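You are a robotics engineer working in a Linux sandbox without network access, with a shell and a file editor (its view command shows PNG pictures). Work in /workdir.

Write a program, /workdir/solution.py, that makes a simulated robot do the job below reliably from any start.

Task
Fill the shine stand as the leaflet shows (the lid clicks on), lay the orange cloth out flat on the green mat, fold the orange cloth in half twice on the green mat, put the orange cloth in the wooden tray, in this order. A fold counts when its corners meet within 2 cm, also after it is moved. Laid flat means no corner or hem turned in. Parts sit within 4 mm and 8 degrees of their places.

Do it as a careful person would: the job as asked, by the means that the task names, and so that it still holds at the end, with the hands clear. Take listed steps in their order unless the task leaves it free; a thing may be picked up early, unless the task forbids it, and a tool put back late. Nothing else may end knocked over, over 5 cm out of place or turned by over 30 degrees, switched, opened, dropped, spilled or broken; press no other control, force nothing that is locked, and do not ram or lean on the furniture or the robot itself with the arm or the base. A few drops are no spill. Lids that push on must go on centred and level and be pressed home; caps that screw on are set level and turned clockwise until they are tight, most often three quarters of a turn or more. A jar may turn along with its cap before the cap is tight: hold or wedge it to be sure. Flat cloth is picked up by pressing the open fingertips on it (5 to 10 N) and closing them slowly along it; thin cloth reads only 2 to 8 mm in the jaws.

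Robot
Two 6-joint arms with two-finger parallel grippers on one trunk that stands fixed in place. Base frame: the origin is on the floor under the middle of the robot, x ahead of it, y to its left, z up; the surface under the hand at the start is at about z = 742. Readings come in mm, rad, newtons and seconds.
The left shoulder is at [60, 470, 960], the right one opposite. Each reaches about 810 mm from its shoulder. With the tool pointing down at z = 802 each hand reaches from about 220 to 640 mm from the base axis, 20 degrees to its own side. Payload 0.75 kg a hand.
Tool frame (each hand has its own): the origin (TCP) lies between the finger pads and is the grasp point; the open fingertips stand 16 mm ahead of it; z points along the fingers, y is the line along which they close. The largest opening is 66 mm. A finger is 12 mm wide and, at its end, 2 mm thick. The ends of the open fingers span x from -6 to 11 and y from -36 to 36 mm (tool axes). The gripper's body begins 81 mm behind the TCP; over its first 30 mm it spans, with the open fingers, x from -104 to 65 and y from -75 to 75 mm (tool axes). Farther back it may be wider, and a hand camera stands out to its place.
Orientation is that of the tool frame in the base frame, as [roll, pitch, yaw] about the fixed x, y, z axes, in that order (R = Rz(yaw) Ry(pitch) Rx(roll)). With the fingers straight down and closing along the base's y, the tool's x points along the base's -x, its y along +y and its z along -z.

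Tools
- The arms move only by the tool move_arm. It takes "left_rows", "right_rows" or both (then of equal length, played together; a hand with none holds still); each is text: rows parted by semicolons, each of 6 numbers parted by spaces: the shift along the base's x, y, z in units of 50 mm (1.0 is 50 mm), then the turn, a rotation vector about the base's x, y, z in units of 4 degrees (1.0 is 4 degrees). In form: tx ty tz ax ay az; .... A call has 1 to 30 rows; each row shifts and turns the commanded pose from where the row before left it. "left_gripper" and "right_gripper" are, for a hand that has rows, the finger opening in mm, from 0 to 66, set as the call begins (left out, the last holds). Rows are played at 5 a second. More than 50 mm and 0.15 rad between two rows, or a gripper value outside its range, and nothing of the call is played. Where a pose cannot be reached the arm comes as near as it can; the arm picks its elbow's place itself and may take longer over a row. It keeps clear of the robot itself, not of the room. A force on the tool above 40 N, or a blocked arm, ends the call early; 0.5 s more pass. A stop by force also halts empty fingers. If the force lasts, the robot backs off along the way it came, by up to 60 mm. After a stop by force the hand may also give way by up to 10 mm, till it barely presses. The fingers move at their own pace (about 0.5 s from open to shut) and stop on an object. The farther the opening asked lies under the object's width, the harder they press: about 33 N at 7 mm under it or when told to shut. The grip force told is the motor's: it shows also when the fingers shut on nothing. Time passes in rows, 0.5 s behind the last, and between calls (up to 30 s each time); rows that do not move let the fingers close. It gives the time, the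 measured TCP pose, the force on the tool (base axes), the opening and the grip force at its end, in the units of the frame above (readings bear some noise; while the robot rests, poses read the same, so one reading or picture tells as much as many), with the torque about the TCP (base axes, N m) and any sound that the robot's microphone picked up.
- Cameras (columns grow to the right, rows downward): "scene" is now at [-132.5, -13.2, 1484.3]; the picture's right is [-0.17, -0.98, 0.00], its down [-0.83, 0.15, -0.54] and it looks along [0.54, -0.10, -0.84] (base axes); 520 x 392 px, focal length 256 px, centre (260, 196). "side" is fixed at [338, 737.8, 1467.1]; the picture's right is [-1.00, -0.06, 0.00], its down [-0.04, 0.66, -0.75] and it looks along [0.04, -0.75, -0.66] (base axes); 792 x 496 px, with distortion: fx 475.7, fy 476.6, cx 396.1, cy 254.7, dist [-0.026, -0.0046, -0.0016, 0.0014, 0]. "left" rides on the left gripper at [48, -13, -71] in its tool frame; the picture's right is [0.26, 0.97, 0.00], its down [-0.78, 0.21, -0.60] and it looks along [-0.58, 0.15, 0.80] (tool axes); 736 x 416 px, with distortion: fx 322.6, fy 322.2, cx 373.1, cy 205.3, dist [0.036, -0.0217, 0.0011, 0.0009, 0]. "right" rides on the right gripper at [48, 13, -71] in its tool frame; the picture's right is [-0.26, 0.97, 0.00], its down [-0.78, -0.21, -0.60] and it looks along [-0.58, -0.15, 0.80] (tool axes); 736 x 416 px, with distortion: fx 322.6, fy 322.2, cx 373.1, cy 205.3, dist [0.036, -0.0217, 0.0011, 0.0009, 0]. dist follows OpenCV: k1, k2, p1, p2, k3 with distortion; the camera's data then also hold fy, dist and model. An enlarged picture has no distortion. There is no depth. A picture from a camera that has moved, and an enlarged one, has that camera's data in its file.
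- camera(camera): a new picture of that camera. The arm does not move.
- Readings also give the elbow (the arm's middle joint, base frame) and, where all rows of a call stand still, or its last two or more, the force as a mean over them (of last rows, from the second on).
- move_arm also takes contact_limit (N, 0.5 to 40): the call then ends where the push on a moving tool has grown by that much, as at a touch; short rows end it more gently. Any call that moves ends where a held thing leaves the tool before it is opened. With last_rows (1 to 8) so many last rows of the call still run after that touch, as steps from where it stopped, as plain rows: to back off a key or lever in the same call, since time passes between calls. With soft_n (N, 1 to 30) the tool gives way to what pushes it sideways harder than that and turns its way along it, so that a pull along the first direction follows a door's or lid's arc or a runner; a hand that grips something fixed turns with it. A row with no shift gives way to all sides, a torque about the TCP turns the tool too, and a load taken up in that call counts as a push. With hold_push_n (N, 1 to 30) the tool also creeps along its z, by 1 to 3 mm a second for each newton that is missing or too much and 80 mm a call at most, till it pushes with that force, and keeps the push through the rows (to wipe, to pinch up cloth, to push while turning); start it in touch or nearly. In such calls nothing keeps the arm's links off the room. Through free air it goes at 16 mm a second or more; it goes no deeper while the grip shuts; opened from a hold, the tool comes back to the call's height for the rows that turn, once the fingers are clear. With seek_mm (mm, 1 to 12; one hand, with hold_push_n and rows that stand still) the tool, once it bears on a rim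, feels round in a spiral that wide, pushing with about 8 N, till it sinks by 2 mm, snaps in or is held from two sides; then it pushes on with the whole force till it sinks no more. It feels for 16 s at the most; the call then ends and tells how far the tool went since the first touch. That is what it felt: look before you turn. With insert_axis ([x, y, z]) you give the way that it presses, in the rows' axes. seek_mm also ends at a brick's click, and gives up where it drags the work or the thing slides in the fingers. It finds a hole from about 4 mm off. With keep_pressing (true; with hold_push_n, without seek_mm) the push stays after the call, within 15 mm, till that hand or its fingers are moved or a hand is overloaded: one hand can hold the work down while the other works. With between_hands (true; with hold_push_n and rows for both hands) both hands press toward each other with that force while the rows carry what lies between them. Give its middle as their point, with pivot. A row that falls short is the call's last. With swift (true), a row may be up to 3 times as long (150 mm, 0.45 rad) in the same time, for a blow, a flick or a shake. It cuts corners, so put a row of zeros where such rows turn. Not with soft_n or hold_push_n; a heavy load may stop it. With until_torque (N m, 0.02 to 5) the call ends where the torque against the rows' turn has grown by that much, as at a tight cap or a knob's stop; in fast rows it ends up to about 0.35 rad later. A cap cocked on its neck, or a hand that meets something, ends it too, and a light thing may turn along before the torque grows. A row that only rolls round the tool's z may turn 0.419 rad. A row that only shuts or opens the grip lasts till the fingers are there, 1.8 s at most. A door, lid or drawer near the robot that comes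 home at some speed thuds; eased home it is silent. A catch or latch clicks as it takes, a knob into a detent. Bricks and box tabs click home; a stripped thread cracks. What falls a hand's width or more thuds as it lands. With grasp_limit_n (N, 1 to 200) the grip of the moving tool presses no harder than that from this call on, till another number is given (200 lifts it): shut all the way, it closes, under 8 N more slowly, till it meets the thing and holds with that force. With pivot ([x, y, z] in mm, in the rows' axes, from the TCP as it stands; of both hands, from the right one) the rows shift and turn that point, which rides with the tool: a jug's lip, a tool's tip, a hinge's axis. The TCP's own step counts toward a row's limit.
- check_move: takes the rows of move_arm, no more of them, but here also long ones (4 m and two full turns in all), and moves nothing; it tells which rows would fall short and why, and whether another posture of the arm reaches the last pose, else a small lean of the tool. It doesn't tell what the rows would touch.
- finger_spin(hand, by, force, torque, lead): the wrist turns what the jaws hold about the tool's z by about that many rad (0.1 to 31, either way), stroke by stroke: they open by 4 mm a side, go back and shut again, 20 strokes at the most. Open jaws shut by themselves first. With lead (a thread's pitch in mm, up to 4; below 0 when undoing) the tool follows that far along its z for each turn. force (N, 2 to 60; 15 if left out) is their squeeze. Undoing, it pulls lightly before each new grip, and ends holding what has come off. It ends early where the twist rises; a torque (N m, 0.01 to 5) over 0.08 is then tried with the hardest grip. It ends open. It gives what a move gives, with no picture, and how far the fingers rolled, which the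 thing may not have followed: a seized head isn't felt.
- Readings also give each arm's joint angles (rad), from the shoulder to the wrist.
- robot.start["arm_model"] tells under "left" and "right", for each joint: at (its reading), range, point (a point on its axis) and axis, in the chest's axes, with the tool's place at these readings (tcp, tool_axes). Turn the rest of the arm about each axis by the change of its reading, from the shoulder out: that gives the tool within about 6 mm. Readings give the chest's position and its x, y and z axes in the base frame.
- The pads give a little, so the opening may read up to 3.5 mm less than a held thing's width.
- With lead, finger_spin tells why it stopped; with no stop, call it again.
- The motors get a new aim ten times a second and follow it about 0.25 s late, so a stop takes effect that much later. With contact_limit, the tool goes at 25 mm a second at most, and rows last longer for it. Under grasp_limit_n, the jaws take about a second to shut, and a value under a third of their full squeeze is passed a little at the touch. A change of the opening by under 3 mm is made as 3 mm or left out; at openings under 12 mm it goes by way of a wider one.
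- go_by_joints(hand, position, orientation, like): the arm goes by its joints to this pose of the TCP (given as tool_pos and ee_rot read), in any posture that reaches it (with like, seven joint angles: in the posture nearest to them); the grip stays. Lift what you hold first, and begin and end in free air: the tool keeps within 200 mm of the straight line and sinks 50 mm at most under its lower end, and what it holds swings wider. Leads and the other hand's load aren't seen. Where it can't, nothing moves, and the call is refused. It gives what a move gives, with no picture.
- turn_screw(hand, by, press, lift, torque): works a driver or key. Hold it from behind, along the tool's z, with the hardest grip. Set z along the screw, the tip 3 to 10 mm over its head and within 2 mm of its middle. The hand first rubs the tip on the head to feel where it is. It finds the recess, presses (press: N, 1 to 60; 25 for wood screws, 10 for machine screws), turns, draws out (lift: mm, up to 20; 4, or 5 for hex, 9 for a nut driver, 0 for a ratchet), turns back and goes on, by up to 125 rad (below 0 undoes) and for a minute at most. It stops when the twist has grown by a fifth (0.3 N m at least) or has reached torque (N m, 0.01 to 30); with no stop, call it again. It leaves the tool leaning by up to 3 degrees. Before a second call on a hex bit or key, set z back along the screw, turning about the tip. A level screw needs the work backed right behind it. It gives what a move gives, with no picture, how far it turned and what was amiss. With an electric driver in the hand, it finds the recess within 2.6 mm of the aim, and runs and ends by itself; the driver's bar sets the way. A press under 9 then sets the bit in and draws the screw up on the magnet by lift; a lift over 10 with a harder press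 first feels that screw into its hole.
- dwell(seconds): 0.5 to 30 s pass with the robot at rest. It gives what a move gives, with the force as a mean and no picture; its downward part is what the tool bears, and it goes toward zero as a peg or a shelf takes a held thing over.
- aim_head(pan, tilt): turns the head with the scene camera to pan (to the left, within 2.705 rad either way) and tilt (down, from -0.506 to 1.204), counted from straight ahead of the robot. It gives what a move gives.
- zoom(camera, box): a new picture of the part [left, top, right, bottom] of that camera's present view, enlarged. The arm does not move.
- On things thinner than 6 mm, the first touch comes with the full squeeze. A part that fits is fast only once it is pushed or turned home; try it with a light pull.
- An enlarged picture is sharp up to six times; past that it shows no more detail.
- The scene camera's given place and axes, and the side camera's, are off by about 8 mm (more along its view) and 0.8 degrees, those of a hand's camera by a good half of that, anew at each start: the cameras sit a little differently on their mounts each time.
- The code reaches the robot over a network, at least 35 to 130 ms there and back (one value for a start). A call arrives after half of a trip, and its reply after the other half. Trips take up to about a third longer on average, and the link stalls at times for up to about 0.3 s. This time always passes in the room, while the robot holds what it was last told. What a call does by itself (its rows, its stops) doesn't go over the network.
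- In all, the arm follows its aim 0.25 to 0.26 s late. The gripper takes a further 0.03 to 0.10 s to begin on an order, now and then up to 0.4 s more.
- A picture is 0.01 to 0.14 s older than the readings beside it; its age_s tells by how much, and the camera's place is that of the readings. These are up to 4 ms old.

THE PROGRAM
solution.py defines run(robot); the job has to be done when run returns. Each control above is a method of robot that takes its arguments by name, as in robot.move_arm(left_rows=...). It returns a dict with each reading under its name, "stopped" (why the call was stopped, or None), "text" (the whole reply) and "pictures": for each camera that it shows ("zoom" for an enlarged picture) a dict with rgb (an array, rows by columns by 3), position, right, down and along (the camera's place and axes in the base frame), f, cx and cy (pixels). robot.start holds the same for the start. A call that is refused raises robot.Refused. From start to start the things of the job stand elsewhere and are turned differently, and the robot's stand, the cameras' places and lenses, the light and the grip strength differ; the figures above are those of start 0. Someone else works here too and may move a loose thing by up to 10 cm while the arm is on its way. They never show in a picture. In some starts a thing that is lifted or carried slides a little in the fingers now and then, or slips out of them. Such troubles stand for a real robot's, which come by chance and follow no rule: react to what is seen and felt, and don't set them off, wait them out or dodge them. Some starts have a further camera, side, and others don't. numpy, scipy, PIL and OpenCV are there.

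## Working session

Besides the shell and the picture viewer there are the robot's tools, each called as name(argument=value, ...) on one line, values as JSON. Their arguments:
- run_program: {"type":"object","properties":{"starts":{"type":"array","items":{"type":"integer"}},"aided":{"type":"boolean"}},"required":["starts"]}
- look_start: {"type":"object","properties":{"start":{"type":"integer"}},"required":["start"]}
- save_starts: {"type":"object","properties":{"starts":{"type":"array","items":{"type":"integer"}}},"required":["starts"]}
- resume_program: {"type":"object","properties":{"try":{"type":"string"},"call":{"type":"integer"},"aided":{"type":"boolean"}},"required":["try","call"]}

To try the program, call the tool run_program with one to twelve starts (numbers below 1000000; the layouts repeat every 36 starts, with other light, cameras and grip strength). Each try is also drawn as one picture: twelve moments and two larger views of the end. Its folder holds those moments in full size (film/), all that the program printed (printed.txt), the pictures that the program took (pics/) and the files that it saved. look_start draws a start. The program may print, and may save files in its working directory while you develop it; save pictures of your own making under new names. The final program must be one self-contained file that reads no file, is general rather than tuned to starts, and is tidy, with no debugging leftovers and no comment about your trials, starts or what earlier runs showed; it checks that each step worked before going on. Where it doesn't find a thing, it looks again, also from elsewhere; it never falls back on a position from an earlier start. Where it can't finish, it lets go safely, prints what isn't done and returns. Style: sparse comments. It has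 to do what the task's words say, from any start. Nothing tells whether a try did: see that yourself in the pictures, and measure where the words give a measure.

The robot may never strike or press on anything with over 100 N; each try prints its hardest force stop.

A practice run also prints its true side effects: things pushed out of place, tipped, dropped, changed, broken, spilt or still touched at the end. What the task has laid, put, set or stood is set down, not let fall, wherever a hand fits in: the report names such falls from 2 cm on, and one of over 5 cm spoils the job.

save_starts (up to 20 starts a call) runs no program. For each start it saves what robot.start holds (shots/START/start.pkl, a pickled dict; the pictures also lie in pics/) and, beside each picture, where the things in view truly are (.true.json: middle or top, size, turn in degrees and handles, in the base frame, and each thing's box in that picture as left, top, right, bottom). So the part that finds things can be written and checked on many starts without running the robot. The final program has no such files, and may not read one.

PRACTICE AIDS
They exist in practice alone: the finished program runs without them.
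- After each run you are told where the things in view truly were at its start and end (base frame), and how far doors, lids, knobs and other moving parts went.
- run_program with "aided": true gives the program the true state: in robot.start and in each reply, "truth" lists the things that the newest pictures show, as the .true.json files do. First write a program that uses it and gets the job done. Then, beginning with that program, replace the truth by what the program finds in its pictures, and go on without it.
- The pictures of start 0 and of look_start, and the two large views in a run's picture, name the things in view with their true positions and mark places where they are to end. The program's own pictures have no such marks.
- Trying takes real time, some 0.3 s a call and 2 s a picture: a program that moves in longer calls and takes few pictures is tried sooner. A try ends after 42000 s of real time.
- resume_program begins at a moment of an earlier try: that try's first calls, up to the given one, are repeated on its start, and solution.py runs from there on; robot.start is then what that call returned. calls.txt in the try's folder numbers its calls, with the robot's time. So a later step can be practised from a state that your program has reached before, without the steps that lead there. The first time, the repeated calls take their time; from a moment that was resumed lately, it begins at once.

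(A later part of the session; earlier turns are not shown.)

```bash
cd /workdir; ls runs | tail -15; wc -l src/*.py; cat src/cloth.py
```

```text
088_start225
088_start226
088_start227
094_start225
094_start254
094_start267
094_start268
094_start288
094_start330
094_start361
094_start363
094_start368
094_start371
094_start401
094_start407
   228 src/calib.py
    53 src/clear.py
   541 src/cloth.py
   200 src/clothvis.py
   521 src/core.py
   143 src/devlib.py
   322 src/fill.py
    36 src/main.py
    44 src/pair.py
   190 src/things.py
  2278 total
from devlib import *
from calib import *
from clothvis import *
from things import *
from pair import *

# ---------------------------------------------------------------- handling the cloth

BITE, INSET = 36.0, 16.0  # how much cloth a pinch takes up, and how far from a corner it is made
HALF_FOLDED = np.array([148, 88, 0])  # half the sides of the cloth when it is folded once
HOLDING = 0.8  # least jaw reading with cloth between the fingers
SCOOP = 42.0  # the least slope at which the hand clears the mat
SKEW = 20.0  # degrees by which the left hand points past a fold, to keep its body off the stand
END_INSET = 32.0  # how far from the cloth's end the left hand takes the first fold
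P = {}  # DEV


class Mishap(Trouble):
    """Something that a new attempt may put right."""


class Miss(Mishap):
    """A mishap that leaves the cloth's folds as they were."""


def hem_frame(a, b):
    """The frame between two points, with a on its +y side."""
    return Pose(at_height((a + b) / 2, MAT_Z), rot_z(heading(a - b) - np.pi / 2))


def touching(arm, tip, yaw):
    axes = arm.easy_tool(tip + FINGERTIP[2] * UP, yaw).R
    return Pose(tip - axes @ FINGERTIP + 6 * abs(axes[2, 0]) * UP, axes)


def scooping(frame, spot, roll=0.0, opening=0.0, slope=SCOOP, yaw=0.0):
    """The hand pointing along the frame's y and down, with its lower fingertip at spot."""
    roll, slope, yaw = np.radians([roll, slope, yaw])
    axes = frame.R @ rot_z(yaw) @ rot([-np.pi / 2 - slope, 0, 0]) @ rot_z(np.pi + roll)
    return Pose(frame.apply(spot) - axes @ (FINGERTIP - [0, np.sign(axes[2, 1]) * opening / 2, 0]), axes)


class Hem:
    """An edge of the cloth between the two hands; the x of its frames points into the cloth."""

    def __init__(self, rig, span):
        self.rig, self.span = rig, span
        self.loose = 0.0  # how much more than usual of the cloth hangs past the fingers

    def at(self, frame, x, z, roll=0.0, wider=0.0):
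        half = (self.span + wider) / 2
        return hands_at(self.rig.arms, frame, [[x, half, z], [x, -half, z]], np.radians(roll))

    def go(self, *stations, **options):
        go(self.rig, *stations, **options)

    def carry(self, frame, *places, **options):
        carry(self.rig, *(self.at(frame, *place) for place in places), **options)

    def release(self, frame):
        self.carry(frame, (28, 16.5, 35), step=8)
        self.go(self.at(frame, 28, 16.5, 35), grip=44)
        self.go({arm: arm.aim.shifted(-35 * arm.aim.R[:, 2]) for arm in self.rig.arms}, step=12)
        self.leave(frame, 40)

    def leave(self, frame, x):
        self.go(self.at(frame, x, 70), self.at(frame, x, 150, wider=40), step=25)
        self.rig.park()


def go(rig, *stations, **options):
    for arm, pose in (place for station in stations for place in station.items()):
        if clearance(pose, rig.obstacles, hand_points(40)) < -3:
            raise Mishap("something is in the way of the %s hand" % arm.side)
    if not rig.move({arm: [station[arm] for station in stations] for arm in stations[0]}, **options):
        raise Mishap("a move was cut short")


def carry(rig, *stations, **options):
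    go(rig, *stations, **options)
    if min(arm.opening for arm in stations[0]) < HOLDING:
        raise Mishap("the cloth slipped out of the fingers")


def raised(station, height):
    return {arm: arm.eased(pose.shifted(height * UP), 9) for arm, pose in station.items()}


def let_go(rig):
    """Lowers any cloth that is held, opens the hands and takes them clear."""
    holding = [arm for arm in rig.arms if HOLDING < arm.opening < 13]
    if holding:
        room = min(arm.aim.apply(hand_points(40))[:, 2].min() for arm in holding) - MAT_Z
        rig.move({arm: [arm.eased(arm.aim.shifted(min(26 - room, 0) * UP))] for arm in holding}, step=15)
        rig.move({arm: [arm.aim] for arm in holding}, grip=40)
    for arm in rig.arms:
        if arm.aim.p[2] < MAT_Z + 160:
            back = arm.aim.shifted(-40 * arm.aim.R[:, 2])
            rig.move({arm: [arm.eased(back), arm.eased(back.shifted(100 * UP))]}, step=15)
    rig.park()


class Folding:
    def __init__(self, rig, mat):
        self.rig, self.mat = rig, mat
        self.left, self.right = rig.arms
        # Where the cloth lies for its second fold: within reach of both hands.
        self.crosswise = Pose([524, mat.p[1] + 10 + 0.15 * (mat.p[0] - 495), MAT_Z])
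        self.tray, self.faces_tray = None, False
        self.round, self.leeway = 0, 0.0  # the leeway is for small flaws that outlast turning the cloth over
        self.overhang = 0.0  # of the first fold's upper right corner, which hides the lower one

    def see(self, point=None, radius=330, height=2):
        return see_cloth(self.rig, self.mat, point, radius, height)

    def press(self, shape, station, force):
        """Sets the fingertips on the cloth, unless it has been moved."""
        rig = self.rig
        go(rig, raised(station, 16))
        rig.settle(raised(station, 14), 1.5, 3)
        if shape and not shape.still_in(rig.head_view(shape.centre, 260), self.mat):
            raise Miss("the cloth was moved")
        go(rig, station, step=5, free=False)
        go(rig, station, rows=2, push=-force * UP)

    def pinch(self, shape, station):
        self.press(shape, station, 7)
        go(self.rig, station, rows=2, push=-7 * UP, grip=0, grasp_limit_n=200)
        st(self.rig, 'shut', *station)  # DEV
        try:
            carry(self.rig, raised(station, 33), step=15)
        except Mishap:
            raise Miss("the pinch missed")
        finally: st(self.rig, 'lift', *station)  # DEV

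    def scoop(self, arm, fold, slope, depth, back=0):
        """Slips a finger under the pinned cloth's fold and grips its faces; the fold's y points into the cloth."""
        rig = self.rig

        def at(x, y, z):
            return {arm: scooping(fold, [x, y, z], 180 * (arm is self.left), 26, slope, SKEW * (arm is self.left))}

        go(rig, at(0, -10, 12), grip=26)
        rig.settle(at(0, -10, 9), 1.5, 2)
        go(rig, at(0, -7, 1.5), rows=2, free=False)
        self.dev(arm.side[0] + '0', fold, arm)  # DEV
        # Moving to and fro, the finger slides under the fold instead of pushing it along.
        strokes = [*zip((12, -12) * 4 + (0,), np.linspace(-4, depth, 9)), (0, depth), (0, depth - back)]
        go(rig, *(at(x, y, 1.5 + max(y, 0) / 20) for x, y in strokes), step=12, rest=1, free=False)
        self.dev(arm.side[0] + '1', fold, arm); snap(rig, 'h' + arm.side[0], fold.p, 90)  # DEV
        go(rig, {arm: arm.aim}, rows=2, grip=0, grasp_limit_n=200, free=False)
        self.dev(arm.side[0] + '2', fold, arm); snap(rig, 'g' + arm.side[0], fold.p, 90); st(rig, 'shut', arm)  # DEV
        if arm.opening < HOLDING:
            raise Miss("the fold was not caught")

    def attempt(self, step, shape):
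        for _ in range(3):
            try:
                return step(shape)
            except Miss as miss:
                print("Trying again:", miss)
                log('SAY', step.__name__, miss)  # DEV
                let_go(self.rig)
                shape = self.see()
        return step(shape)

    def take_corners(self, shape):
        """Pinches the two corners of the nearest short hem."""
        corners = [corner for corner in shape.corners if corner.angle < 2.2 and corner.bluntness < 8]
        pairs = [(a, b) for a in corners for b in corners if 230 < (b.index - a.index) % len(shape.edge) < 335
                 and norm(a.p - b.p) > 170 and unit(a.p - b.p)[1] > 0.35]
        if not pairs:
            raise Miss("no two corners of the cloth are in sight")
        pair = min(pairs, key=lambda pair: pair[0].p[0] + pair[1].p[0] - pair[0].p[1] + pair[1].p[1])
        grips = {}
        for arm, corner, side in zip(self.rig.arms, pair, (1, -1)):
            frame = Pose(corner.p, rot_z(corner.inward + side * np.pi / 4))
            twist = wrap(frame.yaw) + side * np.pi / 2 - arm.outward(corner.p)
            grips[arm] = max((hand_at(arm, frame @ Pose([BITE / 2 - 2, -side * INSET, 0], rot_z(turn)), 1.5 * UP, side)
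                              for turn in np.clip(twist + np.arange(5) * 0.15, -2.9, 2.9) - twist),
                             key=lambda grip: min(clearance(grip, self.rig.obstacles, hand_points(40)), 12))
        go(self.rig, raised(grips, 110), grip=BITE + 4)
        self.pinch(shape, grips)
        return hem_frame(pair[0].p, pair[1].p), Hem(self.rig, CLOTH_WIDTH - 2 * INSET - 4)

    def over_hem(self, shape, x, opening):
        """Brings the hands over the near corners, x from the hem; returns the hem's frame and the hem."""
        left, right = (corner.p for corner in shape.extremes()[:2])
        frame, hem = hem_frame(left, right), Hem(self.rig, norm(left - right) - 2 * INSET)
        hem.go(hem.at(frame, x, 150, wider=60), hem.at(frame, x, 70, wider=10), grip=opening)
        return frame, hem

    def take_hem(self, shape):
        """Pinches two corners; of a cloth that has been folded the upper ones, with all fingers on that layer."""
        if not (self.round and shape.is_doubled()):
            return self.take_corners(shape)
        if np.diff(shape.box()[1]) < 0:
            shape = self.turn_back(shape)
        frame, hem = self.over_hem(shape, 29, BITE + 4)
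        frame, hem.span = frame @ Pose([0, -4, 0]), hem.span - 8
        self.pinch(shape, hem.at(frame, 29, 3))
        if max(arm.opening for arm in self.rig.arms) > 3.1:
            raise Miss("both layers came up")
        hem.loose = 12.0
        return frame, hem

    def spread(self, shape):
        """Lifts the cloth by two corners and lays it down from the far end."""
        mat = self.mat
        _, hem = self.take_hem(shape)
        remote = np.interp(norm((mat.p - self.left.shoulder)[:2]), [720, 790], [0, 1])
        frame = mat @ Pose([max(-217 + 17 * remote, 250 - mat.p[0]), -8, 0], rot_z(0.13 * remote))
        start = frame @ Pose([0, 12 - 8 * remote, 0])
        aside = start.local(self.left.shoulder) - [0, hem.span / 2, 0]
        far = min(425 - 10 * remote, mat.p[0] + 205 - frame.p[0], aside[0] + np.sqrt(790 ** 2 - aside[1] ** 2))
        hem.carry(start, (170, 200), (230, 350), (far, 346), step=30, rest=7)
        hem.go(hem.at(start, far, 329), hem.at(start, min(far - 60, 340), 282), hem.at(frame, 100, 70), step=25)
        hem.carry(frame, (62 + hem.loose, 40, 35), step=18)
        hem.release(frame @ Pose([10 + hem.loose, 0, 0]))
        return self.see()

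    def smooth(self, shape):
        """Stretches the creases out of the near corners by opening the fingers on them."""
        frame, hem = self.over_hem(shape, 21, 31)
        self.press(shape, hem.at(frame, 21, 1.5), 6)
        hem.go(hem.at(frame, 18, 1.5), rows=2, push=-6 * UP, grip=42)
        hem.leave(frame, 18)
        return self.see()

    def flatten(self, shape):
        for _ in range(2):
            if shape.area > 0.92 * CLOTH_WIDTH * CLOTH_LENGTH:
                shape = self.smooth(shape)
                if shape.is_flat(self.leeway):
                    return shape
        raise Mishap("the cloth does not lie flat")

    def lay_free_hem(self, frame, hem):
        """Lifts the cloth and lays its hanging half down in front; returns where that hem lies."""
        hem.span -= 5
        hem.carry(frame, (110, 170), (130, 300), (120, 352), step=30)
        place = Pose([max(360, self.mat.p[0] - 140), min(-60, self.mat.p[1] + 50), MAT_Z], self.mat.R)
        hang, half = CLOTH_LENGTH - BITE, CLOTH_LENGTH / 2
        hem.carry(place, (-85, hang + 40), step=30, rest=5)
        # The hanging hem is brushed along the mat, so that it cannot tuck under.
        hem.carry(place, (-85, hang + 24), (33, hang - 25), (half + 8, hang - half + 12), step=25, rest=2)
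        return place

    def turn_over(self, shape):
        """Opens the cloth out so that its other hem comes to lie in front."""
        frame, hem = self.take_hem(shape)
        place = self.lay_free_hem(Pose(frame.p, self.mat.R), hem)
        hem.carry(place, (130, 90), (92, 22), step=18)
        hem.go(hem.at(place, 92, 22), grip=44)
        hem.leave(place, 92)
        return self.see()

    def fold_once(self, shape):
        """Lifts the near hem, lays the far one down in front, and brings the near one back onto it."""
        if not shape.is_flat(self.leeway):
            shape = self.flatten(shape)
        frame, hem = self.over_hem(shape, BITE / 2 - 2, BITE + 4)
        self.pinch(shape, hem.at(frame, BITE / 2 - 2, 1.5))
        place = self.lay_free_hem(frame, hem)
        laid = self.see(place.p, 200)
        ends = [laid.corner_toward(place, (-1, side)).p for side in (1, -1)]
        note(self, 'lay1', laid, place, ends)  # DEV
        slant = shape.slant()
        frame = hem_frame(*ends) @ (Pose([-4, -8.5, 0], rot_z(0.023)) if slant > 0 else Pose([-4, 1, 0]))
        hem.carry(frame, (120, 108), (79, 76, 17), (50, 44, 35), step=18)
        hem.release(frame)
        shape = self.see(place.apply([60, 0, 0]), 210, 4)
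        gaps = np.subtract([corner.p for corner in shape.extremes()[:2]], ends) @ frame.R
        log('gaps', slant, I(gaps[:, :2]))  # DEV
        self.overhang = np.clip(2.5 - gaps[1, 0], -2.5, 14)
        if max(norm(gaps).max() - 22, -11 - gaps[int(slant > 0), 0]) > self.leeway or not shape.is_folded_once():
            note(self, 'bad1', shape, self.mat)  # DEV
            raise Mishap("the corners of the first fold do not meet")
        return shape

    def swing(self, shape, start, goal):
        """Slides the folded cloth from pose to pose under two fingertips; its hems are on their -y side."""
        rig = self.rig

        def on(part):
            frame = start.moved(part * start.twist_to(goal))
            reach, (x, y, _) = np.abs(frame.R) @ HALF_FOLDED, frame.p
            if part:
                frame = Pose([max(x, 295 + reach[0]), min(y, self.mat.p[1] + 222 - reach[1]), MAT_Z], frame.R)
            return {arm: touching(arm, frame.apply(spot), frame.yaw + np.pi / 4)
                    for arm, spot in zip(rig.arms, ((-122, 7, 3), (97, 2, 3)))}

        go(rig, raised(on(0), 120), grip=0)
        self.press(shape, on(0), 6)
        go(rig, *map(on, np.linspace(0, 1, 25)[1:]), push=-6 * UP, rest=1)
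        go(rig, raised(on(1), 20), raised(on(1), 120), step=20)
        rig.park()
        turned = self.see(goal.p, 230, 3)
        box, sides = turned.box()
        if sides.argmax() != np.abs(goal.R[:, 0]).argmax() or abs(box.yaw) > 0.25:
            raise Mishap("the cloth did not turn")
        return turned

    def turn(self, shape):
        """Turns the folded cloth till its hems lie to the right."""
        left, right = (corner.p for corner in shape.extremes()[:2])
        return self.swing(shape, Pose(left, rot_z(heading(right - left))) @ Pose(HALF_FOLDED), self.crosswise)

    def turn_back(self, shape):
        goal = Pose([self.mat.p[0] - 70, min(-60, self.mat.p[1] + 50), MAT_Z], rot_z(-np.pi / 2))
        return self.swing(shape, shape.box()[0], goal)

    def dev(self, name, frame, arm=None):  # DEV
        arm = arm or self.right; view = hand_view(self.rig, arm); cv2.imwrite('v_%s.png' % name, view.rgb[..., ::-1]); keep(name, view, frame, true_corners(self), arm.pose)  # DEV
        log('TR', name, I(frame.local(true_corners(self))), 'tip', I(frame.local(arm.pose.apply(FINGERTIP))), 'lag', I(arm.aim.twist_to(arm.pose)[:3]), 'F', I(arm.force), [round(a.opening, 1) for a in self.rig.arms])  # DEV

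    def pinching(self, frame, spot, tilt, roll=0.0):
        skew, roll, tilt = np.radians([SKEW, roll, tilt])
        return hand_at(self.left, frame @ Pose(spot, rot_z(skew)), np.zeros(3), 0, roll, tilt)

    def take_end(self, shape):
        """Lifts the near end by its fold, slips a finger under it and follows the edge to the corners."""
        rig, left, right = self.rig, self.left, self.right
        spine, near, far, _ = (corner.p for corner in shape.extremes())
        laid = Pose(near, rot_z(heading(far - near)))
        x = laid.local(spine)[0] + END_INSET
        fold = Pose(shape.edge_at(laid, x), laid.R @ rot_z(np.pi))
        span = laid.local(fold.p)[1] - 19
        pin = {right: scooping(laid, [x, span - 40, 3], slope=44)}
        if not rig.jump_near(right, scooping(laid, [x, 60, 90], slope=38), True):
            raise Miss("the wrist did not turn")
        go(rig, {left: self.pinching(laid, [x, span, 120], 25), **raised(pin, 50)}, grip={left: 26, right: 0})
        self.press(shape, pin, 8)
        self.scoop(left, fold, np.interp(norm((fold.p - left.shoulder)[:2]), [660, 700], [56, 50]), 21, 9)
        span += 7
        carry(rig, {left: self.pinching(laid, [x, span - 16, 24], 40)}, step=8)
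        self.dev('t0', laid)  # DEV
        go(rig, raised(pin, 15), {right: scooping(laid, [x, 55, 33], slope=44)}, step=12)
        top = laid.apply([x, span - 12, 52])
        carry(rig, {left: self.pinching(laid, laid.local(top), 42, 6)}, step=5)
        corner = Pose(self.see(near + [0, 50, 0], 130).corner_toward(laid, (-1, -1)).p, laid.R)
        x, y, _ = corner.local(top)
        snap(rig, 'up', near + [0, 50, 0], 130); log('TR up', I(corner.local(true_corners(self))), 'span', round(y), I(laid.local(corner.p)))  # DEV
        for entry, depth in ((20, 29), (10, 35), (26, 41)):
            held = self.trace(corner, x, y + 24, y - entry, depth)
            if held:
                return (corner, y + 24, *held)
            way_out = [{right: scooping(corner, spot, 0, 40, 40)} for spot in ((28, 18, 6), (28, -35, 12))]
            go(rig, *way_out, grip=40, step=10)
            carry(rig, {left: self.pinching(corner, [x, y, 52], 42, 6)}, step=10)
        raise Mishap("the corners could not be taken together")

    def trace(self, corner, held_x, span, y, depth):
        """Follows the lifted edge to its corners and grips them; returns how far they stand out of the grip."""
        rig, left, right = self.rig, self.left, self.right
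        x = 0.7 * (held_x - END_INSET)

        def tracing(x, y, z, yaw=-66, slope=38, roll=50):
            return scooping(corner, [x, y, z], roll, 66, slope, yaw)

        go(rig, {right: tracing(-14, 10, 40, -45, 34, 5)}, {right: tracing(x - 20, y - 16, 22)}, grip=66, step=15)
        rig.settle({right: tracing(x - 16, y, 8)}, 2, 2)
        go(rig, {right: tracing(x + 32, y - 6, 8)}, step=8)
        self.dev('t1', corner); snap(rig, 'in', corner.p + [0, 70, 0], 130)  # DEV
        last = (28, depth, 6)
        go(rig, {left: self.pinching(corner, [held_x, span - 14, 44], 30, -5),
                 right: tracing(38, depth + 5, 7, -55, 36, 0)}, step=5)
        self.dev('t2', corner)  # DEV
        go(rig, {left: self.pinching(corner, [held_x, span - 10, 34], 24, -12),
                 right: tracing(*last, 0, 40, 0)}, rows=12)
        self.dev('t3', corner)  # DEV
        go(rig, {right: scooping(corner, last, 0, 34, 40)}, rows=2, grip=0, grasp_limit_n=200)
        held = self.see(corner.p, 110, 21)
        ray = held.view.pose.p - at_height(held.corner_toward(corner, (-1, -1)).p, MAT_Z + 21)
        eye, ray = right.pose.local(held.view.pose.p), ray @ right.pose.R
        aside, _, deep = (eye - ray * eye[1] / ray[1] - FINGERTIP) * [1, 1, -1]
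        true = (right.pose.local(true_corners(self))[[0, 3]] - FINGERTIP) * [1, 1, -1]  # DEV
        log('TR held', I([aside, deep]), I(true), round(right.opening, 1)); note(self, 'held', held, corner)  # DEV
        if right.opening > 2.05 and aside + deep < 75 and deep > 8:
            return min(aside, 5 + 0.72 * aside), min(deep, 38)
        return None

    def fold_again(self, shape):
        """Turns the near half over onto the far one, like a page."""
        rig, left, right = self.rig, self.left, self.right
        if norm(shape.centre - self.crosswise.p) > 30:
            shape = self.swing(shape, shape.box()[0], self.crosswise)
        corner, span, aside, deep = self.take_end(shape)

        def both(frame, x, z, roll, spine=None):
            edge = rot_y(np.radians(roll))[:, 0]
            ahead = np.clip(frame.local(spine.p)[0] - 26, -30, 35) if spine else 0
            spot = 9 * edge + [x + ahead, span - deep - 10 * edge[0] ** 2, z]
            # The left wrist cannot roll as far as the right one.
            slope = np.interp(roll, [0, 30, 55, 90, 126, 144, 162, 172], [62, 41, 28, 20, 37, 53, 65, 70])
            angles = 180 - min(roll, 45 + roll / 2), 0, slope, 180 + SKEW * (roll == 0)
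            return {left: left.unwound(left.eased(scooping(frame, spot, *angles), 13)),
                    right: scooping(frame, [x, 0, z], roll, 0, SCOOP - 31 * edge[2] ** 2)}

        # The right wrist can roll right over only once it is bent forward again.
        lifted = both(corner @ Pose([0, 24, 0]), 20, 50, 0)
        lifted[right] = lifted[right].shifted(10 * corner.R[:, 1])
        carry(rig, {**lifted, right: right.straightened(lifted[right], -0.2)}, rows=12, free=False)
        if not rig.jump(right, right.straightened(lifted[right], 0.2)):
            raise Mishap("the wrist did not turn")
        snap(rig, 'sw1', corner.p + [0, 70, 0], 130); st(rig, 'sw1'); log('TR sw1', I(corner.local(true_corners(self))))  # DEV
        carry(rig, lifted, rows=12, free=False)
        start = Pose([max(self.mat.p[0] - 260, 264), corner.p[1] + 20, MAT_Z], corner.R)
        carry(rig, both(start, 55, 80, 30), both(start, 0, 105, 55), step=12, rest=1)
        laid = self.see(start.apply([170, 60, 0]), 170, 3)
        goal, spine = (Pose(far_corner(laid.edge, corner, side), corner.R) for side in (-1, 1))
        note(self, 'apex', laid, goal); g0, s0 = goal, spine  # DEV
        offset, radius = Pose([-15 - 0.4 * aside, 18.5 + 0.3 * deep + 0.6 * self.overhang, 0]), 150 - aside
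        arc = [(-radius * (1 + 0.96 * np.cos(angle)), 0.88 * radius * np.sin(angle) + 8, np.degrees(angle))
               for angle in np.linspace(0.4, 0.9, 6) * np.pi]
        carry(rig, *(both(goal @ offset, *point, spine) for point in arc), step=15, rest=2)
        # The lower half is drawn along a little.
        goal = corner_under_hand(rig, right, self.mat, goal @ Pose([-19, -6, 0]))
        spine = corner_under_hand(rig, left, self.mat, spine @ Pose([4, -4, 0]))
        log('TR drift', I(g0.local(goal.p)[:2]), I(g0.local([s0.p, spine.p])[:, :2])); snap(rig, 'lowh', goal.apply([-60, 70, 0]), 150); log('TR low', I(goal.local(true_corners(self)))); self.place = goal  # DEV
        place = goal @ offset
        carry(rig, both(place, -3, 20, 172, spine), step=8)
        go(rig, {left: left.aim}, grip=22)
        way_out = -24 * left.aim.R[:, 2], [-20, 14, 110]
        go(rig, *({left: left.unwound(left.aim.shifted(shift))} for shift in way_out), step=12)
        rig.park(left)
        rig.settle({right: scooping(place, [0, 0, 14], 175)}, 1.0, 3)
        self.dev('set', goal)  # DEV
        go(rig, {right: scooping(place, [0, 0, 14], 175, 14)}, grip=14)
        go(rig, {right: scooping(place, [0, -deep - 16, 16], 175, 14)}, step=6)
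        self.dev('out', goal)  # DEV
        go(rig, {right: right.aim.shifted(110 * UP)})
        rig.park()
        shape = self.see(goal.apply([-75, 85, 0]), 170, 6)
        log('is_folded2', I(shape.box()[1]), round(shape.area / shape.box()[1].prod(), 2), int(shape.creases(25)), int(shape.creases(35)), I(goal.local(shape.extremes()[2].p)))  # DEV
        if not shape.is_folded_twice():
            note(self, 'bad2', shape, self.mat)  # DEV
            raise Trouble("the corners of the second fold do not meet")
        return shape

    def fold(self):
        """Lays the cloth flat and folds it twice, starting afresh where a step goes wrong."""
        steps = [self.spread, self.flatten, self.fold_once, self.turn, self.fold_again]
        step = None
        for round_ in range(5):
            if round_ < P.get('round', 0): continue  # DEV
            self.round, self.leeway = round_, 6.0 * (round_ >= 2)
            try:
                shape = self.see()
                if step == self.fold_again and shape.is_folded_twice():
                    return
                # Turned over twice, the cloth has had each hem hanging free, and lies on the same face again.
                for step in [self.turn_over] * 2 * (round_ in (2, 4)) + steps:
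                    if P.get('fail') == step.__name__: P['fail'] = None; raise Mishap('forced')  # DEV
                    shape = self.attempt(step, shape)
                    report(self, step.__name__, shape)  # DEV
                return
            except Mishap as mishap:
                print("Laying the cloth out again:", mishap)
                log('SAY', step.__name__, mishap)  # DEV
                let_go(self.rig)
        raise Trouble("the cloth could not be folded neatly")

    def find_tray(self):
        """Where the tray stands now; its frame is turned least from the base's axes."""
        middle = self.mat.apply([0, -350, 0])
        for view, radius in zip(outlooks(self.rig, middle, 260), (260, 420, 420)):
            fits = [TRAY.refine([view], self.tray)] if self.tray else []
            pose, support = max(fits + [TRAY.search(view, middle, (radius, radius))], key=lambda fit: fit[1])
            log('tray', round(support, 2), pose and self.mat.local(pose.p))  # DEV
            if support > TRAY.enough:
                self.tray = pose
                return Pose(at_height(pose.p, MAT_Z), rot_z(wrap(pose.yaw, np.pi / 2)))
        raise Mishap("the wooden tray was not found")

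    def slide(self, shape, start, goal):
        """Slides the folded cloth from pose to pose under the open fingers."""
        rig, right = self.rig, self.right

        def on(part):
            return {right: hand_at(right, start.moved(part * start.twist_to(goal)), [-10, 0, 5], -1)}

        go(rig, raised(on(0), 120), grip=60)
        self.press(shape, on(0), 7)
        go(rig, *map(on, np.linspace(0, 1, 21)[1:]), push=-7 * UP, rest=1)
        go(rig, raised(on(1), 20), raised(on(1), 120), step=20)
        rig.park()

    def face_tray(self, shape):
        """Turns the folded cloth till its last fold faces the tray."""
        tray = self.find_tray()
        goal = Pose([np.clip(tray.p[0], 410, 460), min(-45, self.mat.p[1] + 120), MAT_Z], self.mat.R @ rot_z(np.pi / 2))
        self.slide(shape, shape.box()[0] @ Pose(np.zeros(3), rot_z(np.pi / 2 * self.faces_tray)), goal)
        self.faces_tray = True
        return self.see(goal.p, 170, 6)

    def stow(self, shape):
        """Pins the folded cloth, slips a finger under its last fold, and draws it into the tray by that."""
        rig, left, right = self.rig, self.left, self.right
        tray, box = self.find_tray(), shape.box()[0]
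        spine = Pose(shape.edge_at(box @ Pose(np.zeros(3), rot_z(np.pi)), 0), box.R)

        def at(frame, y, z, slope, opening=0.0):
            return {right: scooping(frame, [0, y, z], 0, opening, slope)}

        pin = {left: touching(left, spine.apply([0, 64, 6]), left.outward(spine.p) + 1.2)}
        go(rig, {**raised(pin, 110), **at(spine, -30, 110, 50, 26)}, grip={left: 0, right: 26})
        self.press(shape, pin, 8)
        self.scoop(right, spine, 38, 19)
        go(rig, raised(pin, 20), raised(pin, 120), step=20)
        rig.park(left)
        carry(rig, at(spine, 10, 30, 45), at(tray, 160, 50, 55), step=12)
        tray = self.find_tray()
        carry(rig, at(tray, 80, 50, 60), at(tray, 0, 36, 68), step=12)
        snap(rig, 'h2', tray.apply([0, 80, 0]), 150); log('TR tow', spread(true_corners(self), 2), I(tray.local(true_corners(self))))  # DEV
        carry(rig, at(tray, -42, 20, 74), at(tray, -50, 9, 75), step=8)
        go(rig, at(tray, -62, 9, 75, 22), grip=22)
        go(rig, at(tray, -74, 32, 82, 22), at(tray, -60, 130, 90), step=15)
        rig.park()
        return tray

    def put_away(self):
        for _ in range(3):
            try:
                shape = self.attempt(self.face_tray, self.see(None, 280, 6))
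                report(self, 'face', shape)  # DEV
                tray = self.attempt(self.stow, shape)
            except Mishap as mishap:
                print("Trying again:", mishap)
                log('SAY stow', mishap)  # DEV
                let_go(self.rig)
                continue
            for _ in range(3):
                stowed = see_cloth_in_tray(self.rig, tray, shape)
                if stowed is None or box_distance(tray.local(stowed.centre), TRAY.half, 0) > -45:
                    break
                report(self, 'stow', stowed); log('in tray', round(box_distance(tray.local(stowed.edge), TRAY.half, 0).max()), I(stowed.box()[1]))  # DEV
                if box_distance(tray.local(stowed.edge), TRAY.half, 0).max() < -2:
                    return
                self.slide(None, *(Pose(p + 6 * UP, tray.R @ rot_z(np.pi / 2)) for p in (stowed.centre, tray.p)))
        raise Trouble("the cloth does not lie in the tray")
```

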